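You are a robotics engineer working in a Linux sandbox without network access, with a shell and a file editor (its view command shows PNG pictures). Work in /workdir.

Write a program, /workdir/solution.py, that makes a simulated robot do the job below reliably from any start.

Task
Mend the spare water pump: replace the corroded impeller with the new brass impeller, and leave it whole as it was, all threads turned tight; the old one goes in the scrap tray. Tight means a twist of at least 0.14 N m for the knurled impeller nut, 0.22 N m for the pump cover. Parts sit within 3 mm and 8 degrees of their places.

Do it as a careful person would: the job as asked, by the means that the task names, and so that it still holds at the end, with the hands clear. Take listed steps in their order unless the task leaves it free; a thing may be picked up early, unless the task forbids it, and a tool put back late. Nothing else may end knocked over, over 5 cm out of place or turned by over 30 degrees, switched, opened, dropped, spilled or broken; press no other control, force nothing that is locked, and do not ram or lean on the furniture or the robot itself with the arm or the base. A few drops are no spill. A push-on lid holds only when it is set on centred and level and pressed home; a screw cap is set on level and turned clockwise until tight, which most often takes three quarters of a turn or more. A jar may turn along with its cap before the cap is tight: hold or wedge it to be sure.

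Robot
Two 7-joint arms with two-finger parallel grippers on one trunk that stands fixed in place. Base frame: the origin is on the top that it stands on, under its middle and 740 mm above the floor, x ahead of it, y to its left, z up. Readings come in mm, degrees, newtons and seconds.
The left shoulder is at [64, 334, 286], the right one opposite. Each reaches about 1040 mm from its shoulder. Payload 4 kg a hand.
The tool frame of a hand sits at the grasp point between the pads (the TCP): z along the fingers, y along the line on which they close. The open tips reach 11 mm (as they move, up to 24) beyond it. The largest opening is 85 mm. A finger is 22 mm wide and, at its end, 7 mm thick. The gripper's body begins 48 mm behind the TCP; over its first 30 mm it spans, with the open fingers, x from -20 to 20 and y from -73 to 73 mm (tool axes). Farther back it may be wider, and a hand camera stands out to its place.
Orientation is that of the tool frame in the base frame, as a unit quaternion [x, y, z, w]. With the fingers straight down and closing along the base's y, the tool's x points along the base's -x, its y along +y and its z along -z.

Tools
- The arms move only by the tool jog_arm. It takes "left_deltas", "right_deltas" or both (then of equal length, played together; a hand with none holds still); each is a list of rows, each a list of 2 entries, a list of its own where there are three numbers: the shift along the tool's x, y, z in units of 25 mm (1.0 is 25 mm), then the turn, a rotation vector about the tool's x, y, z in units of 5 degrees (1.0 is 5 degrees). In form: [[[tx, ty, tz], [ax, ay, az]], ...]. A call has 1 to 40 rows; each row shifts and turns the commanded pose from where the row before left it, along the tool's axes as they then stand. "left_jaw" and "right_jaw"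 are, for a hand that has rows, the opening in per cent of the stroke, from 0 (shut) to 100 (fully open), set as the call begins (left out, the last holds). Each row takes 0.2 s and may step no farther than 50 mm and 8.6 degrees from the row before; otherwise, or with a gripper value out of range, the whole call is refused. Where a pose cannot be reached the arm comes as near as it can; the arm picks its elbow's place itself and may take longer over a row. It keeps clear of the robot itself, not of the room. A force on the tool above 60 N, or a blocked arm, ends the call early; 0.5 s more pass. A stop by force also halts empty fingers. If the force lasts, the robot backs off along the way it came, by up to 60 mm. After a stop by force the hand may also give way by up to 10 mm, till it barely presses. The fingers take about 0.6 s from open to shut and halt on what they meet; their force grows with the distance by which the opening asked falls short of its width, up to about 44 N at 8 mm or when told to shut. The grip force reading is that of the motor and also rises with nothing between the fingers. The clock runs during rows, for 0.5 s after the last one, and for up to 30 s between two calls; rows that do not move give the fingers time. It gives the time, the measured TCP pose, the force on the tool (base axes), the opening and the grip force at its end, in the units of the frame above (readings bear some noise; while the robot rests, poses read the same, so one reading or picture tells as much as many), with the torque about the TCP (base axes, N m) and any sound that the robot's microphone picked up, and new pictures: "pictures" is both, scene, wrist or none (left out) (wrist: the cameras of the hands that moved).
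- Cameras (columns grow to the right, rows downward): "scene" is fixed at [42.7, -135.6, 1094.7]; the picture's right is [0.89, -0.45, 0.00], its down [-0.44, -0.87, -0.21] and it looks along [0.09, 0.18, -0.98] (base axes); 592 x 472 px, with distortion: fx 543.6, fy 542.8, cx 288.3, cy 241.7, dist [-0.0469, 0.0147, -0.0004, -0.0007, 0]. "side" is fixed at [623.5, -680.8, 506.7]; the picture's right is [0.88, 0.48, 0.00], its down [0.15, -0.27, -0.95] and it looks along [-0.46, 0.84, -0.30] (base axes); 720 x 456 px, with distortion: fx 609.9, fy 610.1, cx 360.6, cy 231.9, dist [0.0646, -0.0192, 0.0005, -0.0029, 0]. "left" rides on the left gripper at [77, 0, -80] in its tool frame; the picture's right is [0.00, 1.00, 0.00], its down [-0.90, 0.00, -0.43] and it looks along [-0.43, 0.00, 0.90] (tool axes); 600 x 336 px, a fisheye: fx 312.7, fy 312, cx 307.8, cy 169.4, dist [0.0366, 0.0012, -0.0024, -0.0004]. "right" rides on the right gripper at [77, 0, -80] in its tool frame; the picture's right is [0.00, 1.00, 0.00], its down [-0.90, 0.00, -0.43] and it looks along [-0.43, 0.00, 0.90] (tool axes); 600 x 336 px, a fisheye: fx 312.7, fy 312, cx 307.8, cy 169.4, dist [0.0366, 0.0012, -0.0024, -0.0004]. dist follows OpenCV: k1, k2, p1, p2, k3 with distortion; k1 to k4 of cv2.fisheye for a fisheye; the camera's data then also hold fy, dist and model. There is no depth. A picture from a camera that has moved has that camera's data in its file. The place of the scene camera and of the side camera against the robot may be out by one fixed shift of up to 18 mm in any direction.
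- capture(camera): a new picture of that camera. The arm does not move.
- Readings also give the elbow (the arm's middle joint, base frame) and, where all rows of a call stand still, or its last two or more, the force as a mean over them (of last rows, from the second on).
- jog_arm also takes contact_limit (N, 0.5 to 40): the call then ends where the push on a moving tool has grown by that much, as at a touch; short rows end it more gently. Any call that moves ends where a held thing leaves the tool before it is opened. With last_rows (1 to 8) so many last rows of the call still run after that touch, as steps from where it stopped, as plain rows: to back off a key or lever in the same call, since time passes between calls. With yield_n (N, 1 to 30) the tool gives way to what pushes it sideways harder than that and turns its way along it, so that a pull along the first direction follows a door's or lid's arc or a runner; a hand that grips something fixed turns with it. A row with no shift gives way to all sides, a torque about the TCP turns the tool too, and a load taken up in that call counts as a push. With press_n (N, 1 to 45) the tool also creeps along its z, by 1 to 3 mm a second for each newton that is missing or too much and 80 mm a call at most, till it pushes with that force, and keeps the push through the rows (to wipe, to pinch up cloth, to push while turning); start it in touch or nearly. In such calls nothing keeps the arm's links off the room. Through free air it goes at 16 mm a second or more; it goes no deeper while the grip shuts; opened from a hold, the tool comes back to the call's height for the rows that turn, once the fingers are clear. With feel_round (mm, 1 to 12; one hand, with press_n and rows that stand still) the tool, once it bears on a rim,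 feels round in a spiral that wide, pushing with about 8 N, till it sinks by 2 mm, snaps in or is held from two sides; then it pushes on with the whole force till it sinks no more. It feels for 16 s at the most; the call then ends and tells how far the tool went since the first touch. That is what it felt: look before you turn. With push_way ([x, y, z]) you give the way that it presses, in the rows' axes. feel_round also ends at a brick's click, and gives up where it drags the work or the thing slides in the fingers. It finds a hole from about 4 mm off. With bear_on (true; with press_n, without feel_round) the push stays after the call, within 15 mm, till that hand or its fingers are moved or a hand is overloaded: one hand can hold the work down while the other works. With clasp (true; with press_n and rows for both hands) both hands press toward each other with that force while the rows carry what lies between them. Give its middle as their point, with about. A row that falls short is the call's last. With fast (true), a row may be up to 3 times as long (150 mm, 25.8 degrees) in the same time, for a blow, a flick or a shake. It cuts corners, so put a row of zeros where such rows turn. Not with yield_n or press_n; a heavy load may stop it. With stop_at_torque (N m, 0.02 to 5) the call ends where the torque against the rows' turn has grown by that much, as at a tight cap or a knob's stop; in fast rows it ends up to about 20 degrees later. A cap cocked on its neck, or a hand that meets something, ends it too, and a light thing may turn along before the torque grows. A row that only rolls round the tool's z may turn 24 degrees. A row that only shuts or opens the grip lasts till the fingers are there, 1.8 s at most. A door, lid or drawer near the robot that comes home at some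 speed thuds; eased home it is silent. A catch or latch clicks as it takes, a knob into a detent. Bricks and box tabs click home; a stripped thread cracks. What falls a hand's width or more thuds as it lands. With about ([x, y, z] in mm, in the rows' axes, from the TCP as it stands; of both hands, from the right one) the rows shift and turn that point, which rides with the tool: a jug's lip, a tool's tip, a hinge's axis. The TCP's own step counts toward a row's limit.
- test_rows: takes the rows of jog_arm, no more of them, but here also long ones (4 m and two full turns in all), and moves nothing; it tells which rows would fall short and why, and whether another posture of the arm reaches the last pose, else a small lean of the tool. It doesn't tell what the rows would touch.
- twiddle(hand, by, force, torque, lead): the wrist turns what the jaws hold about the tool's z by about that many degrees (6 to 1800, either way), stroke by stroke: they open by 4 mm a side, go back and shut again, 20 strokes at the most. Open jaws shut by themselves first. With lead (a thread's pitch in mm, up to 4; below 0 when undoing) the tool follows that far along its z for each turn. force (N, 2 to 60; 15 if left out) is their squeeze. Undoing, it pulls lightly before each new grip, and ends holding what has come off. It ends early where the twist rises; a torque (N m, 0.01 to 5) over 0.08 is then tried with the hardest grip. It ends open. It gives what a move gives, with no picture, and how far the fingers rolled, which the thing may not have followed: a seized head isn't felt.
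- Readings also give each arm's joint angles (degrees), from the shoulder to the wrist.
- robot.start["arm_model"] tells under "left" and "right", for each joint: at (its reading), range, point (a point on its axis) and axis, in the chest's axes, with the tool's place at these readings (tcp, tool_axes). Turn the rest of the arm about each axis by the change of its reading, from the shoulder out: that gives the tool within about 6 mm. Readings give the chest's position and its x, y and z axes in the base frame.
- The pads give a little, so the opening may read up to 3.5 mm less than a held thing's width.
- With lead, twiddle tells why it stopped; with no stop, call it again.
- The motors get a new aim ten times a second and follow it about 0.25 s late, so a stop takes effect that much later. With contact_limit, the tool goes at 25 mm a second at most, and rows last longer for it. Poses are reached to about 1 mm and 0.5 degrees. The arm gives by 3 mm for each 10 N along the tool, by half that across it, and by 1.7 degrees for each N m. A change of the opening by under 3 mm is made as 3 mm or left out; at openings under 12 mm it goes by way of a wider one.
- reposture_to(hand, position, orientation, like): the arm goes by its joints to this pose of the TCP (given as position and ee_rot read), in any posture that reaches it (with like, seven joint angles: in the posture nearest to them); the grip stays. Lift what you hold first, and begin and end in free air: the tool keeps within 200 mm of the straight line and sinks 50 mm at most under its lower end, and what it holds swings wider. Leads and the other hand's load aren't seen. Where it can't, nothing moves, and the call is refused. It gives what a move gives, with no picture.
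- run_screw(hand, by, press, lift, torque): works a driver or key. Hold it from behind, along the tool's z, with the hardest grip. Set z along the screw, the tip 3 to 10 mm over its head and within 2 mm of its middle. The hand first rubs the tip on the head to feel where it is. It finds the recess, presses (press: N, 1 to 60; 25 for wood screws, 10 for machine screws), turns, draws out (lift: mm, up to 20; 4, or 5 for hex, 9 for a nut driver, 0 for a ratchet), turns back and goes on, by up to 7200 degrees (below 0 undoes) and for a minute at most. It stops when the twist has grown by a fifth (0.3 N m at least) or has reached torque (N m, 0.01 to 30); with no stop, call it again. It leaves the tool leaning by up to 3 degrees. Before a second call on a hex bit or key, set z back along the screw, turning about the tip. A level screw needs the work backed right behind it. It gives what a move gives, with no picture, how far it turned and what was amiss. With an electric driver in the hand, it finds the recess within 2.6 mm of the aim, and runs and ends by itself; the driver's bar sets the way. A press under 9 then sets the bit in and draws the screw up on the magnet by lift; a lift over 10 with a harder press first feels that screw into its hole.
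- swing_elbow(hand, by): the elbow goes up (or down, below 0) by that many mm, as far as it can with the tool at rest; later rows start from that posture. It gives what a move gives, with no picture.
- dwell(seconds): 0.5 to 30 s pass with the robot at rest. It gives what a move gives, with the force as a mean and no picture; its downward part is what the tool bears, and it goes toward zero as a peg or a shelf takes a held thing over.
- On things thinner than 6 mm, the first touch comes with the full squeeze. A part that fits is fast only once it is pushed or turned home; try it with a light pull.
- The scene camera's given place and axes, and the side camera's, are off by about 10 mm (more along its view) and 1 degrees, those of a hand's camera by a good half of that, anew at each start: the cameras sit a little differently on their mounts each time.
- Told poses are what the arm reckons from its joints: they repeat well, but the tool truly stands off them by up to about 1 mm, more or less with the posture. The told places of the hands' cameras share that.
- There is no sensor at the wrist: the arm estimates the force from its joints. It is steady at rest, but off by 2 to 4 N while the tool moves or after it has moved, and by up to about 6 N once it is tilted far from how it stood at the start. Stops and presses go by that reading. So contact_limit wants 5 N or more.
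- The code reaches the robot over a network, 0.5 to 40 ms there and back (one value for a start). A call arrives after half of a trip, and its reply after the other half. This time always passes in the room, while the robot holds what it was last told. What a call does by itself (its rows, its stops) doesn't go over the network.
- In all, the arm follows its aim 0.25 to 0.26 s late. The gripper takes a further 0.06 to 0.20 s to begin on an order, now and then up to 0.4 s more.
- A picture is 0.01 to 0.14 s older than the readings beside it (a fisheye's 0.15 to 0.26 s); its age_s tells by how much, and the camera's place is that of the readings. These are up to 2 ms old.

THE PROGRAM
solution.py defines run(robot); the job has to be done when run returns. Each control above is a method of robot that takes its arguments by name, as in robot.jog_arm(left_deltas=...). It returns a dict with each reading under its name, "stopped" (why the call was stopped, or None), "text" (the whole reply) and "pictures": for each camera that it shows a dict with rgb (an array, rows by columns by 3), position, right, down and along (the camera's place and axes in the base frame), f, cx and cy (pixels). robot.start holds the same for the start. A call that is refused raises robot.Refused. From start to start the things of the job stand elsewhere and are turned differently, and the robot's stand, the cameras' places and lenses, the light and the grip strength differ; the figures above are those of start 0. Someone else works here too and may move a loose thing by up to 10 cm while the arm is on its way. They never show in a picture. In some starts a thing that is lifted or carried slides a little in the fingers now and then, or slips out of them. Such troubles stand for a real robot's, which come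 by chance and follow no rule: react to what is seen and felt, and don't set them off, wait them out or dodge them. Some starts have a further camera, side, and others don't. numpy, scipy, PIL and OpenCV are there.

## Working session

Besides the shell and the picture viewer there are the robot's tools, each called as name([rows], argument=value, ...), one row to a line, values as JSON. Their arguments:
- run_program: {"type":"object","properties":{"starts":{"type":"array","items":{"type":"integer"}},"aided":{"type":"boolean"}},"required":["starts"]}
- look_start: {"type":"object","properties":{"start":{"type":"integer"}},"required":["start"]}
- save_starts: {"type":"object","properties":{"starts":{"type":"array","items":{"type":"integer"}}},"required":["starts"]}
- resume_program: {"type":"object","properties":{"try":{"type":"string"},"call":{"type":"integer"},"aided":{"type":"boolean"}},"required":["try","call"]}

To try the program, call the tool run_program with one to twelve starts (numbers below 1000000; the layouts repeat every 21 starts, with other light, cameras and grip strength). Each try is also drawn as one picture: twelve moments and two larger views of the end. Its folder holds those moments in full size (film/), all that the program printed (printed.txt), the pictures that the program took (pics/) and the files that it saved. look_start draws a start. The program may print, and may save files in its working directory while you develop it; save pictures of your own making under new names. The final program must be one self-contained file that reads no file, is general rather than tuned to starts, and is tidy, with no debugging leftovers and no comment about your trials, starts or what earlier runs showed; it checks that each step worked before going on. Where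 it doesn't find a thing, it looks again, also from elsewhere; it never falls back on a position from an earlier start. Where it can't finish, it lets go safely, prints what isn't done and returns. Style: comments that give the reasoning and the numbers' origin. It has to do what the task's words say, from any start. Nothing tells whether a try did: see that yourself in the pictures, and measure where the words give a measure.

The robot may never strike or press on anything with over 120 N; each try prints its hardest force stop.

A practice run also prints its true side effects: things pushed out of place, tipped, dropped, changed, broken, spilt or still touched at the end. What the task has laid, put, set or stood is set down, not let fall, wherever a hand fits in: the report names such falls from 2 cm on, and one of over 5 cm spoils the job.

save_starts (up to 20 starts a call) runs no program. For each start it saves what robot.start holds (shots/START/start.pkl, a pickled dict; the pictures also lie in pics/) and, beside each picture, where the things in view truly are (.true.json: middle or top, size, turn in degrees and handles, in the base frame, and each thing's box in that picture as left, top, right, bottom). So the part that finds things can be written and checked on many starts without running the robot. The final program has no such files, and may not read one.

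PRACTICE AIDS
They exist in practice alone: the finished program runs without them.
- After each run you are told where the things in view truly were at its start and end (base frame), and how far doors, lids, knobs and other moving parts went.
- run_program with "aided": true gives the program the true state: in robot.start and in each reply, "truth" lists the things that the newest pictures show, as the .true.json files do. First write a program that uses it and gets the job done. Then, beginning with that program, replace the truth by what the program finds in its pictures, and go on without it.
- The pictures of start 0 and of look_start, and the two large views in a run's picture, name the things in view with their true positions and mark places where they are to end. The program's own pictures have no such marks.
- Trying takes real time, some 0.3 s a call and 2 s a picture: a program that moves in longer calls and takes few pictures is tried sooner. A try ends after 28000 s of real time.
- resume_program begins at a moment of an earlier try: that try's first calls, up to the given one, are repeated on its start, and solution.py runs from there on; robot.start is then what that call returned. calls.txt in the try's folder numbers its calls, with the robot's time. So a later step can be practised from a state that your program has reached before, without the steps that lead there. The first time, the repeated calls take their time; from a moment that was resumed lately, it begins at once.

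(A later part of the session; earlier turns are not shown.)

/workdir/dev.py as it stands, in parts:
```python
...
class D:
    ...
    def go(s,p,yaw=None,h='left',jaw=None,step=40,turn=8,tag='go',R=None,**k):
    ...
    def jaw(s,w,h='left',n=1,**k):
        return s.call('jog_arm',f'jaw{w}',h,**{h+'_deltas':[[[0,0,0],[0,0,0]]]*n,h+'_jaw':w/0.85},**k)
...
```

```bash
cd /workdir && ls && cat dev.py && cat solution.py && nproc && free -g
```

```text
__pycache__
dev.py
mont.py
pics
runs
shots
solution.py
start0
v
import numpy as np, cv2, pickle, json
from scipy.spatial.transform import Rotation as Rot
np.set_printoptions(precision=2, suppress=True, linewidth=160)
def down(yaw):
    """tool z down, tool x (camera side) toward azimuth yaw"""
    c,s=np.cos(np.radians(yaw)),np.sin(np.radians(yaw))
    return np.array([[c,s,0],[s,-c,0],[0,0,-1.]])
def yaw_of(R): return np.degrees(np.arctan2(R[1,0],R[0,0]))
class D:
    def __init__(s,robot):
        s.r=robot; s.last=robot.start; s.n=0; s.shots=[]; s.cmd={}
    def pose(s,h='left'):
        return np.array(s.last[h+'_position'],float), Rot.from_quat(s.last[h+'_ee_rot']).as_matrix()
    def show(s,tag,h='left',full=False):
        L=s.last; p,R=s.pose(h)
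        print(f"[{tag}] t={L['time_s']} p={p} yaw={yaw_of(R):.1f} tilt={np.degrees(np.arccos(min(1,-R[2,2]))):.2f} F={L[h+'_ft_force']} T={L[h+'_ft_torque']} w={L[h+'_width']} g={L[h+'_finger_force']} q7={L[h+'_joint angles'][6]} stop={(L['stopped'] or '')[:90]}")
        std=('time_s','left_','right_','chest','left joints allow','right joints allow','hardest press','stops so far')
        for ln in L['text'].split('\n'):
            if (full or not ln.startswith(std)) and not ln.startswith('stopped'): print('     >',ln[:400])
    def call(s,name,tag=None,h='left',**k):
        s.last=getattr(s.r,name)(**k); s.show(tag or name,h)
        if name not in('jog_arm','dwell') or s.last['stopped'] or 'press_n' in k or 'yield_n' in k: s.cmd.pop(h,None)
        return s.last
    def rows(s,p0,R0,p1,R1,step=40,turn=8):
        rv=Rot.from_matrix(R0.T@R1).as_rotvec()
        n=int(max(1,np.ceil(np.linalg.norm(p1-p0)/step),np.ceil(np.degrees(np.linalg.norm(rv))/turn)))
        out=[];R=R0
        for i in range(n):
            out.append([list(map(float,R.T@(p1-p0)/n/25)),list(map(float,np.degrees(rv)/n/5))])
            R=R@Rot.from_rotvec(rv/n).as_matrix()
        return out
    def yaw(s,h='left'):
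        q=s.last[h+'_joint angles']; p,R=s.pose(h)
        est=np.degrees(np.arctan2(p[1]-330,p[0]-60))-q[6]
        return est+(yaw_of(R)-est+180)%360-180
    def go(s,p,yaw=None,h='left',jaw=None,step=40,turn=8,tag='go',R=None,**k):
        p0,R0=s.cmd.get(h) or s.pose(h); p=np.array(p,float)
        y0=s.yaw(h); y0+=(yaw_of(R0)-y0+180)%360-180
        if R is not None: rows=s.rows(p0,R0,p,R,step,turn); R1=R
        else:
            if yaw is None: yaw=y0
            R1=down(yaw); E=Rot.from_matrix(down(y0).T@R0).as_rotvec()
            if np.linalg.norm(p-p0)>5: turn=min(turn,8)
            n=int(max(1,np.ceil(np.linalg.norm(p-p0)/step),np.ceil((abs(yaw-y0)+np.degrees(np.linalg.norm(E)))/turn))); rows=[]; Ra=R0
            if turn>8 and np.linalg.norm(E)>1e-6:
                rows.append([[0,0,0],list(map(float,np.degrees(-E)/5))]); Ra=down(y0); E=E*0
            for i in range(1,n+1):
                Rb=down(y0+(yaw-y0)*i/n)@Rot.from_rotvec(E*(1-i/n)).as_matrix()
                rows.append([list(map(float,np.round(Ra.T@(p-p0)/n/25,6))),list(map(float,np.round(np.degrees(Rot.from_matrix(Ra.T@Rb).as_rotvec())/5,6)))]); Ra=Rb
        s.cmd[h]=(p,R1)
        while rows:
            a={h+'_deltas':rows[:40]}; rows=rows[40:]
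            if jaw is not None: a[h+'_jaw']=jaw/0.85
            s.call('jog_arm',tag,h,**a,**k)
            if 'out of reach' in s.last['text']: raise RuntimeError('reach')
            if s.last['stopped']:
                if "row's line" in s.last['stopped'] and np.linalg.norm(p-p0)>0.1:
                    u=(p-p0)/np.linalg.norm(p-p0); s.cmd[h]=(p0+u*((s.pose(h)[0]-p0)@u),R1)
                break
        return s.last
    def jaw(s,w,h='left',n=1,**k):
        return s.call('jog_arm',f'jaw{w}',h,**{h+'_deltas':[[[0,0,0],[0,0,0]]]*n,h+'_jaw':w/0.85},**k)
    def snap(s,name,cam='left'):
        r=s.r.capture(camera=cam); pic=r['pictures'][cam]
        cv2.imwrite(name+'.png',pic['rgb'][:,:,::-1])
        pickle.dump((pic,{k:v for k,v in s.last.items() if k!='pictures'},r.get('truth')),open(name+'.pkl','wb'))
        return r

def tr(r):
    for t in r.get('truth') or []:
        if t['name'][:4] not in ('leaf','yoke','feed','smal','grin','scra','frid'): print('    T',t['name'],t.get('centre'),t.get('size'),'yaw',t.get('yaw'),'tilt',t.get('tilt'),t.get('foot_top_z'))

class Cam:
    def __init__(s,pic):
        s.p=np.array(pic['position'],float); R=np.column_stack([pic['right'],pic['down'],pic['along']])
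        u,_,v=np.linalg.svd(R); s.R=u@v
        s.f=np.array([pic['f'],pic.get('fy',pic['f'])]); s.c=np.array([pic['cx'],pic['cy']]); s.d=np.array(pic.get('dist',[0]*5),float); s.fish=pic.get('model')=='fisheye'
        s.rgb=pic.get('rgb')
    def proj(s,P):
        q=(np.asarray(P,float)-s.p)@s.R; d=s.d
        if s.fish:
            r=np.hypot(q[...,0],q[...,1])+1e-9; t=np.arctan2(r,q[...,2]); t2=t*t
            xy=q[...,:2]*(t*(1+t2*(d[0]+t2*(d[1]+t2*(d[2]+t2*d[3]))))/r)[...,None]
        else:
            x,y=q[...,0]/q[...,2],q[...,1]/q[...,2]; r2=x*x+y*y; k=1+r2*(d[0]+r2*(d[1]+r2*d[4]))
            xy=np.stack([x*k+2*d[2]*x*y+d[3]*(r2+2*x*x),y*k+d[2]*(r2+2*y*y)+2*d[3]*x*y],-1)
        return xy*s.f+s.c
    def ray(s,uv):
        uv=np.asarray(uv,float); K=np.array([[s.f[0],0,s.c[0]],[0,s.f[1],s.c[1]],[0,0,1]])
        pts=uv.reshape(-1,1,2)
        n=(cv2.fisheye.undistortPoints(pts,K,s.d[:4]) if s.fish else cv2.undistortPoints(pts,K,s.d)).reshape(-1,2)
        v=np.c_[n,np.ones(len(n))]@s.R.T; v/=np.linalg.norm(v,axis=1,keepdims=True)
        return v.reshape(uv.shape[:-1]+(3,))
    def at(s,uv,z):
        v=s.ray(uv); return s.p+v*((z-s.p[2])/v[...,2])[...,None]
    def ortho(s,c,z,half,res):
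        g=np.arange(-half,half+1e-6,res); X,Y=np.meshgrid(c[0]+g,c[1]-g)
        uv=s.proj(np.stack([X,Y,np.full_like(X,z)],-1)).astype('f4')
        return cv2.remap(s.rgb,uv[...,0],uv[...,1],cv2.INTER_CUBIC)
def st(n): return pickle.load(open(f'/workdir/shots/{n}/start.pkl','rb'))
def fk(m,q):
    R=np.eye(3); t=np.zeros(3); pts=[]
    for a,p,ax,qi in zip(m['at'],m['point'],m['axis'],q):
        p=np.array(p); pts.append(R@p+t)
        Ri=Rot.from_rotvec(np.radians(qi-a)*np.array(ax)/np.linalg.norm(ax)).as_matrix()
        t=t+R@(p-Ri@p); R=R@Ri
    return np.array(pts+[R@np.array(m['tcp'])+t])+[0,0,285.8], R@np.array(m['tool_axes']).T
def park(d,q=(0,0,-8,88,0,45)):
    q=list(q)+[d.last['right_joint angles'][6]]
    P,R=fk(d.r.start['arm_model']['right'],q)
    d.call('reposture_to','park','right',hand='right',position=list(map(float,P[-1])),orientation=list(map(float,Rot.from_matrix(R).as_quat())),like=q)
    print(d.last['right_joint angles'])
def can(d,ways):
    p0,R0=d.cmd.get('left') or d.pose(); rows=[]
    for p,y in ways:
        p=np.array(p,float); R=down(y) if np.isscalar(y) else y
        rows+=d.rows(p0,R0,p,R,1000,170); p0,R0=p,R
    return d.r.test_rows(left_deltas=rows)['text']
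def chk(d,p,tol=2.5):
    assert np.linalg.norm(d.pose()[0]-np.array(p))<tol,('short',d.pose()[0],p)
def setdown(d,xy,zc,zhi,yaw,w):
    p=d.pose()[0]; d.go([p[0],p[1],zhi]); d.go([*xy,zhi],yaw); d.go([*xy,zc+10]); chk(d,[*xy,zc+10])
    d.go([*xy,zc-8],step=1.5,contact_limit=6); assert d.last['stopped']
    d.jaw(w); d.go([*xy,zc+60])
import sys,os; sys.path.insert(0,'/workdir')
from dev import *
def run(robot):
    d=D(robot); C=np.array([150,-130,0.]); N=np.array([311.3,-93,0.])
    d.go(C+[0,0,191],22); d.go(C+[0,0,155],step=3,contact_limit=8); d.jaw(38); d.go(C+[0,0,195],step=10); tr(d.snap('a0'))
    d.go(C+[0,0,215]); d.go(N+[0,0,215],-0.5); d.go(N+[0,0,60]); d.snap('a1'); d.go(N+[0,0,25],step=10); d.jaw(0); d.jaw(34); d.go(N+[0,0,25],89.5,turn=20); d.jaw(0); d.snap('a2')
    d.go(N+[0,0,40],step=5); d.go(N+[0,0,215]); d.go(C+[0,0,215]); tr(d.snap('a3')); d.go(C+[0,0,195],step=10)
    assert d.last['left_width']>18
    for dx,dy in ((3,0),(2,0),(0,1),(0,0)):
        print('=====',dx,dy)
        d.go(C+[dx,dy,193]); d.go(C+[dx,dy,178],step=2,contact_limit=6); tr(d.snap('a4'))
        if dx or dy: d.go(C+[dx,dy,193],step=5)
    z=d.pose()[0][2]-1; y=90
    for i in range(16):
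        z-=0.5
        d.go(C+[0,0,z],-90,turn=15,stop_at_torque=0.25)
        if i<2 or d.last['stopped']: tr(d.snap('b'))
        if d.last['stopped']: break
        d.jaw(30); d.go(C+[0,0,z],90,turn=20); d.jaw(0)
    y=d.yaw()
    for i in range(16):
        d.go(C+[0,0,z],y-3*(i+1),turn=3,tag='more')
        if i%3==2: tr(d.snap('b'))
2
               total        used        free      shared  buff/cache   available
Mem:               3           0           3           0           0           3
Swap:              0           0           0
```

```bash
cd /workdir && ls runs && ls runs/015_start0 && cat runs/015_start0/printed.txt | tail -60 && tail -5 runs/015_start0/calls.txt
```

```text
002_start0
003_start0
004_start0
005_start0
006_start0
007_start18
008_start18
009_start0
010_start0
011_start0
012_start0
013_start0
014_start0
015_start0
a0.pkl
a0.png
a1.pkl
a1.png
a2.pkl
a2.png
a3.pkl
a3.png
a4.pkl
a4.png
b.pkl
b.png
calls.txt
film
film.png
pics
printed.txt
solution.py
    T corroded impeller [130.0, 60.0, 16.0] [52.0, 52.0, 24.0] yaw 90.0 tilt 0 [4.0, 28.0]
[jaw30] t=378.4 p=[ 150.1 -130.5  185.6] yaw=-90.0 tilt=0.00 F=[1.6, 1.8, 0.1] T=[-0.16, 0.38, 0.01] w=30.4 g=0.1 q7=-12.2 stop=
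[go] t=381.2 p=[ 150.1 -131.1  186.4] yaw=90.2 tilt=0.11 F=[-0.1, 0.4, -0.1] T=[0.02, 0.03, 0.06] w=30.4 g=0.2 q7=-132.4 stop=
[jaw0] t=382.4 p=[ 150.  -130.2  185.7] yaw=90.2 tilt=0.00 F=[-0.5, 2.4, 0.8] T=[-0.13, 0.19, 0.08] w=20.5 g=43.5 q7=-132.4 stop=
[go] t=386.7 p=[ 149.7 -129.5  185.2] yaw=-90.4 tilt=0.00 F=[-2.3, 5.7, 1.4] T=[-0.12, -0.11, 0.14] w=20.5 g=43.9 q7=-13.3 stop=
    T new brass impeller [150.0, -130.0, 140.0] [52.0, 52.0, 24.0] yaw 90.0 tilt 0 [128.0, 152.0]
    T diffuser ring [290.0, -160.0, 15.0] [70.0, 70.0, 30.0] yaw 90.0 tilt 0 [0.0, 30.0]
    T knurled impeller nut [150.0, -130.0, 164.0] [22.0, 22.0, 14.0] yaw 157.0 tilt 0 [157.0, 172.0]
    T pump cover [283.0, -272.0, 29.0] [94.0, 94.0, 58.0] yaw 0.0 tilt 0 [0.0, 58.0]
    T corroded impeller [130.0, 60.0, 16.0] [52.0, 52.0, 24.0] yaw 90.0 tilt 0 [4.0, 28.0]
[jaw30] t=388.5 p=[ 149.8 -129.5  185.2] yaw=-90.8 tilt=0.16 F=[-0.4, 1.3, 2.0] T=[-0.26, -0.12, 0.15] w=30.4 g=0.1 q7=-12.9 stop=
[go] t=391.3 p=[ 150.1 -130.9  184.9] yaw=90.2 tilt=0.11 F=[1.0, 0.3, -0.9] T=[-0.03, 0.19, 0.02] w=30.4 g=0.1 q7=-132.9 stop=
[jaw0] t=392.4 p=[ 149.9 -130.9  185.8] yaw=90.2 tilt=0.11 F=[-0.1, -0.1, -1.4] T=[0.06, 0.13, 0.02] w=20.5 g=43.9 q7=-133.0 stop=
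[go] t=393.5 p=[ 149.6 -130.8  185.7] yaw=71.3 tilt=0.11 F=[-1.1, 1.3, 0.3] T=[-0.32, -0.16, -0.09] w=20.5 g=43.8 q7=-122.6 stop=stopped in row 3 (left hand): the torque grew by the amount asked; the commanded pose is n
    T new brass impeller [150.0, -130.0, 140.0] [52.0, 52.0, 24.0] yaw 90.0 tilt 0 [128.0, 152.0]
    T diffuser ring [290.0, -160.0, 15.0] [70.0, 70.0, 30.0] yaw 90.0 tilt 0 [0.0, 30.0]
    T knurled impeller nut [150.0, -130.0, 164.0] [22.0, 22.0, 14.0] yaw 138.0 tilt 0 [157.0, 171.0]
    T pump cover [283.0, -272.0, 29.0] [94.0, 94.0, 58.0] yaw 0.0 tilt 0 [0.0, 58.0]
    T corroded impeller [130.0, 60.0, 16.0] [52.0, 52.0, 24.0] yaw 90.0 tilt 0 [4.0, 28.0]
[more] t=394.4 p=[ 149.6 -130.7  185.7] yaw=68.2 tilt=0.11 F=[-2.1, -1.7, 3.6] T=[0.08, -0.02, 0.08] w=20.5 g=43.9 q7=-120.0 stop=
[more] t=395.2 p=[ 149.6 -130.7  185.7] yaw=65.1 tilt=0.11 F=[-1.4, -0.1, 3.6] T=[-0.07, 0.11, 0.06] w=20.5 g=43.9 q7=-117.4 stop=
[more] t=395.9 p=[ 149.5 -130.7  185.7] yaw=62.0 tilt=0.11 F=[-1.6, -0.2, 5.4] T=[-0.02, 0.1, 0.03] w=20.5 g=43.7 q7=-114.7 stop=
    T new brass impeller [150.0, -130.0, 140.0] [52.0, 52.0, 24.0] yaw 90.0 tilt 0 [128.0, 152.0]
    T diffuser ring [290.0, -160.0, 15.0] [70.0, 70.0, 30.0] yaw 90.0 tilt 0 [0.0, 30.0]
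    T knurled impeller nut [150.0, -130.0, 164.0] [22.0, 22.0, 14.0] yaw 129.0 tilt 0 [157.0, 171.0]
    T pump cover [283.0, -272.0, 29.0] [94.0, 94.0, 58.0] yaw 0.0 tilt 0 [0.0, 58.0]
    T corroded impeller [130.0, 60.0, 16.0] [52.0, 52.0, 24.0] yaw 90.0 tilt 0 [4.0, 28.0]
[more] t=396.6 p=[ 149.5 -130.6  185.7] yaw=59.3 tilt=0.26 F=[-0.8, -0.7, 5.3] T=[0.04, 0.24, 0.05] w=20.5 g=43.6 q7=-112.6 stop=
[more] t=397.4 p=[ 149.5 -130.6  185.6] yaw=56.3 tilt=0.16 F=[-2.2, -0.1, 4.8] T=[-0.09, 0.1, 0.05] w=20.5 g=44.1 q7=-110.0 stop=
[more] t=398.1 p=[ 149.4 -130.6  185.6] yaw=53.4 tilt=0.16 F=[-1.2, -0.9, 3.9] T=[0.07, 0.08, 0.01] w=20.5 g=43.7 q7=-107.5 stop=
    T new brass impeller [150.0, -130.0, 140.0] [52.0, 52.0, 24.0] yaw 90.0 tilt 0 [128.0, 152.0]
    T diffuser ring [290.0, -160.0, 15.0] [70.0, 70.0, 30.0] yaw 90.0 tilt 0 [0.0, 30.0]
    T knurled impeller nut [150.0, -130.0, 164.0] [22.0, 22.0, 14.0] yaw 121.0 tilt 0 [157.0, 171.0]
    T pump cover [283.0, -272.0, 29.0] [94.0, 94.0, 58.0] yaw 0.0 tilt 0 [0.0, 58.0]
    T corroded impeller [130.0, 60.0, 16.0] [52.0, 52.0, 24.0] yaw 90.0 tilt 0 [4.0, 28.0]
[more] t=398.9 p=[ 149.4 -130.5  185.6] yaw=50.4 tilt=0.26 F=[-2.0, -0.4, 4.2] T=[-0.06, 0.0, 0.09] w=20.5 g=44.0 q7=-105.0 stop=
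[more] t=399.6 p=[ 149.3 -130.3  185.6] yaw=47.1 tilt=0.26 F=[-0.9, 0.2, 4.6] T=[-0.32, 0.13, 0.01] w=20.5 g=43.4 q7=-102.2 stop=
[more] t=400.3 p=[ 149.3 -130.3  185.6] yaw=44.0 tilt=0.26 F=[-2.2, -0.1, 5.3] T=[-0.19, 0.09, 0.01] w=20.5 g=44.1 q7=-99.7 stop=
    T new brass impeller [150.0, -130.0, 140.0] [52.0, 52.0, 24.0] yaw 90.0 tilt 0 [128.0, 152.0]
    T diffuser ring [290.0, -160.0, 15.0] [70.0, 70.0, 30.0] yaw 90.0 tilt 0 [0.0, 30.0]
    T knurled impeller nut [150.0, -130.0, 164.0] [22.0, 22.0, 14.0] yaw 111.0 tilt 0 [157.0, 171.0]
    T pump cover [283.0, -272.0, 29.0] [94.0, 94.0, 58.0] yaw 0.0 tilt 0 [0.0, 58.0]
    T corroded impeller [130.0, 60.0, 16.0] [52.0, 52.0, 24.0] yaw 90.0 tilt 0 [4.0, 28.0]
[more] t=401.1 p=[ 149.3 -130.2  185.6] yaw=41.2 tilt=0.26 F=[-1.9, 0.6, 6.9] T=[-0.15, 0.02, -0.03] w=20.5 g=43.7 q7=-97.2 stop=
[more] t=401.8 p=[ 149.3 -130.2  185.6] yaw=38.2 tilt=0.26 F=[-2.5, -2.3, 5.6] T=[0.28, 0.06, -0.02] w=20.5 g=43.3 q7=-94.7 stop=
[more] t=402.5 p=[ 149.3 -130.1  185.6] yaw=35.3 tilt=0.26 F=[-2.9, -0.2, 4.9] T=[0.07, 0.04, 0.09] w=20.5 g=43.0 q7=-92.2 stop=
    T new brass impeller [150.0, -130.0, 140.0] [52.0, 52.0, 24.0] yaw 90.0 tilt 0 [128.0, 152.0]
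    T diffuser ring [290.0, -160.0, 15.0] [70.0, 70.0, 30.0] yaw 90.0 tilt 0 [0.0, 30.0]
    T knurled impeller nut [150.0, -130.0, 164.0] [22.0, 22.0, 14.0] yaw 102.0 tilt 0 [157.0, 171.0]
    T pump cover [283.0, -272.0, 29.0] [94.0, 94.0, 58.0] yaw 0.0 tilt 0 [0.0, 58.0]
    T corroded impeller [130.0, 60.0, 16.0] [52.0, 52.0, 24.0] yaw 90.0 tilt 0 [4.0, 28.0]
[more] t=403.3 p=[ 149.3 -130.1  185.5] yaw=31.9 tilt=0.36 F=[-3.3, 1.4, 5.3] T=[-0.15, 0.03, 0.1] w=20.5 g=43.9 q7=-89.4 stop=
[more] t=404.0 p=[ 149.3 -130.1  185.5] yaw=29.0 tilt=0.23 F=[-1.2, 1.1, 4.4] T=[-0.19, 0.21, 0.04] w=20.5 g=43.1 q7=-87.0 stop=
[more] t=404.7 p=[ 149.3 -130.1  185.5] yaw=25.9 tilt=0.23 F=[-1.0, -0.3, 4.5] T=[-0.03, 0.34, 0.1] w=20.5 g=43.4 q7=-84.4 stop=
    T new brass impeller [150.0, -130.0, 140.0] [52.0, 52.0, 24.0] yaw 90.0 tilt 0 [128.0, 152.0]
    T diffuser ring [290.0, -160.0, 15.0] [70.0, 70.0, 30.0] yaw 90.0 tilt 0 [0.0, 30.0]
    T knurled impeller nut [150.0, -130.0, 164.0] [22.0, 22.0, 14.0] yaw 93.0 tilt 0 [157.0, 171.0]
    T pump cover [283.0, -272.0, 29.0] [94.0, 94.0, 58.0] yaw 0.0 tilt 0 [0.0, 58.0]
    T corroded impeller [130.0, 60.0, 16.0] [52.0, 52.0, 24.0] yaw 90.0 tilt 0 [4.0, 28.0]
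[more] t=405.5 p=[ 149.3 -130.   185.5] yaw=23.3 tilt=0.23 F=[-2.9, 2.9, 3.6] T=[-0.28, -0.04, 0.07] w=20.5 g=43.9 q7=-82.2 stop=
316 403.3 s jog_arm
317 404.0 s jog_arm
318 404.7 s jog_arm
319 404.7 s capture
320 405.5 s jog_arm
```

```bash
cd /workdir && cat mont.py && ls shots/0 shots/0/pics shots/18/pics && python3 mont.py 2 1.0 shots/0/pics/*scene.png shots/18/pics/*scene.png runs/015_start0/a3.png runs/015_start0/b.png && sed -n 1,60p runs/015_start0/printed.txt | grep -v "T diff\|T pump\|T corr"
```

```text
import sys,cv2,numpy as np
# mont.py cols scale files...  -> v/m.png
import os
if os.path.exists("/workdir/v/m.png"): os.remove("/workdir/v/m.png")
cols=int(sys.argv[1]); sc=float(sys.argv[2]); ims=[]
for f in sys.argv[3:]:
    crop=None
    if '@' in f: f,c=f.split('@'); crop=list(map(int,c.split(',')))
    i=cv2.imread(f)
    if crop: i=i[crop[1]:crop[3],crop[0]:crop[2]]
    i=cv2.resize(i,None,fx=sc,fy=sc,interpolation=cv2.INTER_CUBIC if sc>=1 else cv2.INTER_AREA)
    cv2.putText(i,'/'.join(f.split('/')[-2:])[:-4][-28:],(3,14),0,0.5,(0,255,0),1); ims.append(i)
h=max(i.shape[0] for i in ims); w=max(i.shape[1] for i in ims)
ims=[cv2.copyMakeBorder(i,0,h-i.shape[0],0,w-i.shape[1],0) for i in ims]
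while len(ims)%cols: ims.append(ims[0]*0)
cv2.imwrite("/workdir/v/m.png",np.vstack([np.hstack(ims[i:i+cols]) for i in range(0,len(ims),cols)]))
shots/0:
pics
start.pkl

shots/0/pics:
000_left.json
000_left.png
000_left.true.json
000_right.json
000_right.png
000_right.true.json
000_scene.json
000_scene.png
000_scene.true.json
000_side.json
000_side.png
000_side.true.json

shots/18/pics:
000_left.json
000_left.png
000_left.true.json
000_right.json
000_right.png
000_right.true.json
000_scene.json
000_scene.png
000_scene.true.json
000_side.json
000_side.png
000_side.true.json
[go] t=340.4 p=[ 150.1 -130.3  191.3] yaw=22.0 tilt=0.36 F=[0.1, 1.3, -1.1] T=[-0.3, 0.06, -0.03] w=22.4 g=43.9 q7=-93.2 stop=
[go] t=341.9 p=[ 150.  -130.1  185.2] yaw=22.0 tilt=0.34 F=[1.2, 0.8, -0.8] T=[-0.13, 0.09, -0.01] w=22.4 g=43.8 q7=-93.1 stop=stopped in row 5 (left hand): the force on the tool changed by as much as was asked; the c
[jaw38] t=342.8 p=[ 149.8 -130.3  185.2] yaw=22.0 tilt=0.34 F=[0.8, 0.4, -0.6] T=[-0.14, 0.08, 0.0] w=38.4 g=0.0 q7=-93.1 stop=
[go] t=344.3 p=[ 150.1 -130.7  194.3] yaw=22.0 tilt=0.34 F=[0.4, 0.5, 0.0] T=[-0.15, -0.12, 0.03] w=38.4 g=0.1 q7=-93.3 stop=
    T new brass impeller [150.0, -130.0, 140.0] [52.0, 52.0, 24.0] yaw 90.0 tilt 0 [128.0, 152.0]
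    T knurled impeller nut [311.0, -93.0, 7.0] [22.0, 22.0, 14.0] yaw 157.0 tilt 0 [0.0, 14.0]
[go] t=345.0 p=[ 150.3 -130.5  214.1] yaw=22.1 tilt=0.34 F=[0.8, 1.7, 0.8] T=[-0.21, 0.04, 0.1] w=38.4 g=0.1 q7=-93.8 stop=
[go] t=346.5 p=[311.1 -94.  214. ] yaw=-0.6 tilt=0.46 F=[-0.2, 1.9, -0.7] T=[-0.18, 0.0, 0.09] w=38.4 g=0.0 q7=-52.9 stop=
[go] t=347.9 p=[311.4 -93.5  59. ] yaw=-0.5 tilt=0.11 F=[0.3, 1.4, 0.4] T=[-0.25, -0.11, -0.01] w=38.4 g=0.0 q7=-50.2 stop=
[go] t=349.2 p=[310.5 -93.3  23.4] yaw=-0.5 tilt=0.11 F=[0.7, 1.1, 0.4] T=[-0.33, 0.01, -0.01] w=38.4 g=0.1 q7=-49.7 stop=
[jaw0] t=350.3 p=[310.3 -93.8  24.3] yaw=-0.5 tilt=0.00 F=[0.2, 1.1, 3.1] T=[-0.49, -0.06, -0.01] w=20.5 g=43.4 q7=-49.7 stop=
[jaw34] t=351.3 p=[310.5 -93.4  23.1] yaw=-0.5 tilt=0.00 F=[0.1, 1.7, 1.3] T=[-0.39, -0.13, 0.05] w=34.6 g=0.0 q7=-49.6 stop=
[go] t=353.7 p=[310.7 -92.9  23.4] yaw=89.5 tilt=0.16 F=[-0.2, -0.4, 1.5] T=[0.13, -0.05, 0.1] w=34.6 g=0.0 q7=-104.7 stop=
[jaw0] t=354.8 p=[311.1 -92.9  24.2] yaw=89.4 tilt=0.16 F=[0.4, 0.4, 3.8] T=[-0.06, -0.21, 0.02] w=20.5 g=44.0 q7=-104.8 stop=
[go] t=356.0 p=[310.7 -92.6  38.7] yaw=89.4 tilt=0.16 F=[-0.7, 0.8, -1.1] T=[-0.15, -0.21, 0.15] w=20.5 g=44.4 q7=-105.7 stop=
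[go] t=358.2 p=[310.6 -93.8 212.8] yaw=89.4 tilt=0.16 F=[-0.4, -0.5, 0.4] T=[0.09, -0.01, -0.2] w=20.5 g=43.5 q7=-116.7 stop=
[go] t=360.5 p=[ 150.2 -131.2  213.8] yaw=89.5 tilt=0.16 F=[0.4, 1.3, 0.0] T=[-0.21, 0.09, 0.03] w=20.5 g=43.2 q7=-133.9 stop=
    T new brass impeller [150.0, -130.0, 140.0] [52.0, 52.0, 24.0] yaw 90.0 tilt 0 [128.0, 152.0]
    T knurled impeller nut [150.0, -132.0, 197.0] [22.0, 22.0, 14.0] yaw 157.0 tilt 0 [190.0, 204.0]
[go] t=361.5 p=[ 149.7 -130.5  194.1] yaw=89.4 tilt=0.32 F=[0.6, 1.5, 1.4] T=[-0.23, 0.26, 0.11] w=20.5 g=44.0 q7=-132.8 stop=
===== 3 0
[go] t=362.2 p=[ 152.7 -130.6  191.6] yaw=89.5 tilt=0.26 F=[0.4, 2.2, -0.6] T=[-0.28, 0.33, 0.06] w=20.5 g=44.0 q7=-132.4 stop=
[go] t=363.7 p=[ 153.2 -130.5  187.3] yaw=89.4 tilt=0.16 F=[-0.8, 0.9, 2.8] T=[-0.05, 0.05, 0.01] w=20.5 g=43.9 q7=-132.2 stop=stopped in row 5 (left hand): the force on the tool changed by as much as was asked; the c
    T new brass impeller [150.0, -130.0, 140.0] [52.0, 52.0, 24.0] yaw 90.0 tilt 0 [128.0, 152.0]
    T knurled impeller nut [153.0, -132.0, 170.0] [22.0, 22.0, 14.0] yaw 157.0 tilt 0 [163.0, 177.0]
[go] t=364.7 p=[ 152.8 -130.1  193.4] yaw=89.4 tilt=0.16 F=[-0.3, 1.4, -0.8] T=[-0.15, -0.02, 0.03] w=20.5 g=43.4 q7=-132.5 stop=
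===== 2 0
[go] t=365.4 p=[ 151.6 -130.7  193.1] yaw=89.4 tilt=0.16 F=[1.2, 1.5, 0.0] T=[-0.19, 0.2, 0.04] w=20.5 g=44.0 q7=-132.7 stop=
[go] t=367.1 p=[ 152.4 -130.7  187.2] yaw=89.5 tilt=0.16 F=[0.4, 2.1, 0.3] T=[-0.29, 0.12, 0.11] w=20.5 g=43.9 q7=-132.4 stop=stopped in row 6 (left hand): the force on the tool changed by as much as was asked; the c
    T new brass impeller [150.0, -130.0, 140.0] [52.0, 52.0, 24.0] yaw 90.0 tilt 0 [128.0, 152.0]
    T knurled impeller nut [152.0, -132.0, 170.0] [22.0, 22.0, 14.0] yaw 157.0 tilt 0 [163.0, 177.0]
[go] t=368.0 p=[ 151.9 -130.6  192.7] yaw=89.4 tilt=0.16 F=[0.6, 0.7, -1.0] T=[-0.02, 0.23, 0.01] w=20.5 g=43.5 q7=-132.7 stop=
===== 0 1
[go] t=368.8 p=[ 150.2 -129.3  192.8] yaw=89.4 tilt=0.16 F=[1.3, 0.8, 0.0] T=[0.02, 0.32, 0.03] w=20.5 g=43.4 q7=-132.9 stop=
[go] t=370.6 p=[ 150.2 -129.7  185.8] yaw=89.4 tilt=0.26 F=[-1.3, 1.6, 0.0] T=[-0.02, -0.31, -0.02] w=20.5 g=43.3 q7=-132.5 stop=stopped in row 6 (left hand): the force on the tool changed by as much as was asked; the c
    T new brass impeller [150.0, -130.0, 140.0] [52.0, 52.0, 24.0] yaw 90.0 tilt 0 [128.0, 152.0]
    T knurled impeller nut [150.0, -131.0, 169.0] [22.0, 22.0, 14.0] yaw 157.0 tilt 0 [161.0, 176.0]
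[go] t=371.5 p=[ 150.5 -129.4  192.9] yaw=89.4 tilt=0.26 F=[-0.3, 1.5, -0.7] T=[-0.18, -0.01, -0.12] w=20.5 g=44.3 q7=-133.0 stop=
===== 0 0
[go] t=372.2 p=[ 149.8 -130.2  192.7] yaw=89.4 tilt=0.16 F=[0.4, 1.0, -0.3] T=[-0.1, 0.04, -0.15] w=20.5 g=43.9 q7=-133.1 stop=
[go] t=373.9 p=[ 149.8 -130.1  186.4] yaw=89.4 tilt=0.26 F=[1.0, 1.0, 2.3] T=[0.02, 0.16, 0.07] w=20.5 g=44.0 q7=-132.8 stop=stopped in row 6 (left hand): the force on the tool changed by as much as was asked; the c
    T new brass impeller [150.0, -130.0, 140.0] [52.0, 52.0, 24.0] yaw 90.0 tilt 0 [128.0, 152.0]
    T knurled impeller nut [150.0, -131.0, 169.0] [22.0, 22.0, 14.0] yaw 157.0 tilt 0 [162.0, 176.0]
```

View /workdir/v/m.png

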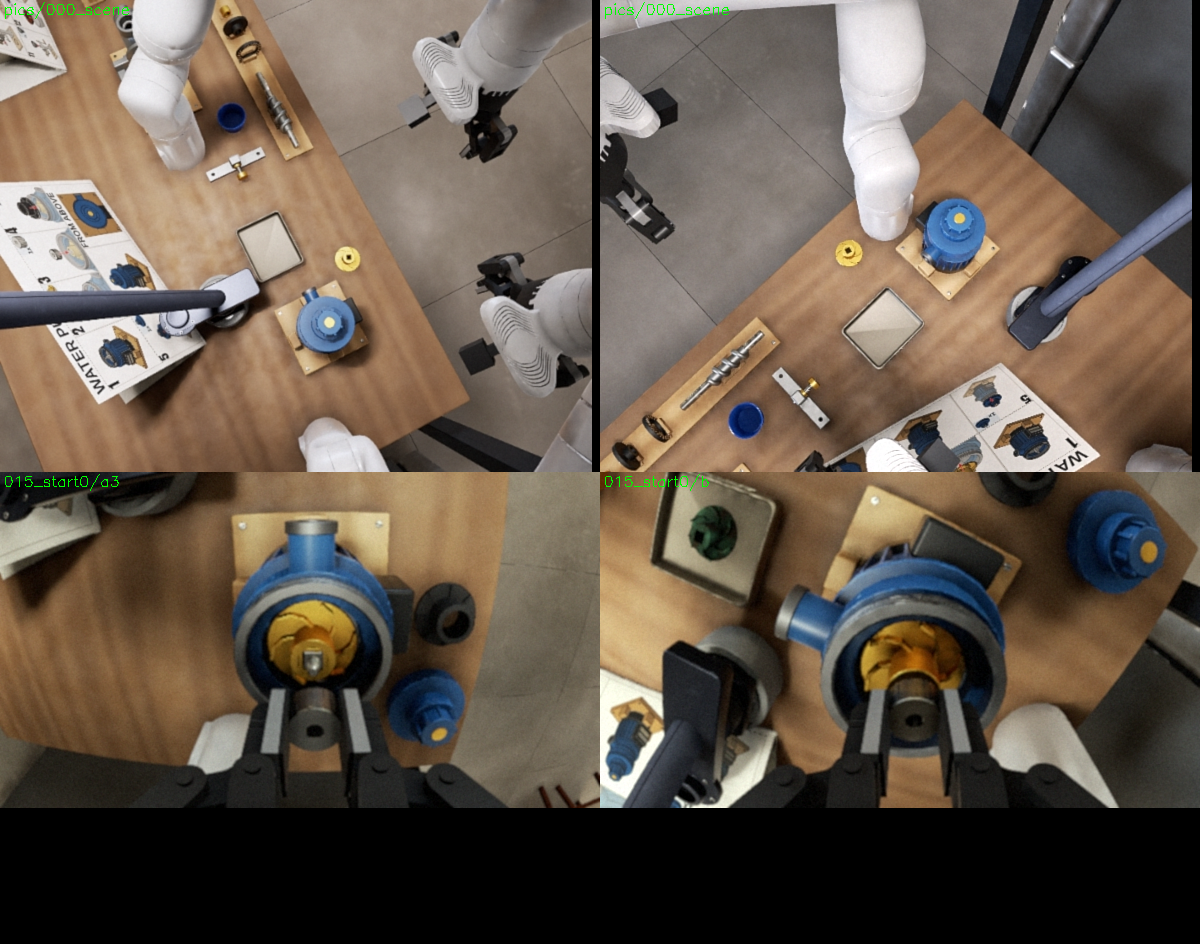

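```bash
cd /workdir && cat > solution.py <<'EOF'
import sys,os; sys.path.insert(0,'/workdir')
from dev import *
def nut(d):
    r=d.r.capture(camera='left')
    for t in r['truth']:
        if 'nut' in t['name']: print('    T',t['centre'],t.get('yaw'),t.get('foot_top_z'))
def run(robot):
    d=D(robot); C=np.array([150,-130,0.])
    z=181.5
    d.jaw(30); d.go(C+[0,0,z],90,turn=20)
    for i in range(8):
        z-=0.5
        d.jaw(0); d.go(C+[0,0,z],-90,turn=22.5)
        d.jaw(30); d.go(C+[0,0,z],90,turn=22.5)
    nut(d)
    z=177.3
    for i in range(4):
        d.jaw(0)
        for y in range(80,-91,-10):
            d.go(C+[0,0,z],y,turn=10,tag='m')
            if abs(d.last['left_ft_torque'][2])>0.35: break
        else:
            nut(d); d.jaw(30); d.go(C+[0,0,z],90,turn=22.5); continue
        break
    nut(d)
    for k in range(25):
        y-=2
        d.go(C+[0,0,z],y,turn=10,tag='t')
        if k%5==4: nut(d)
EOF
```

```text
(no output)
```

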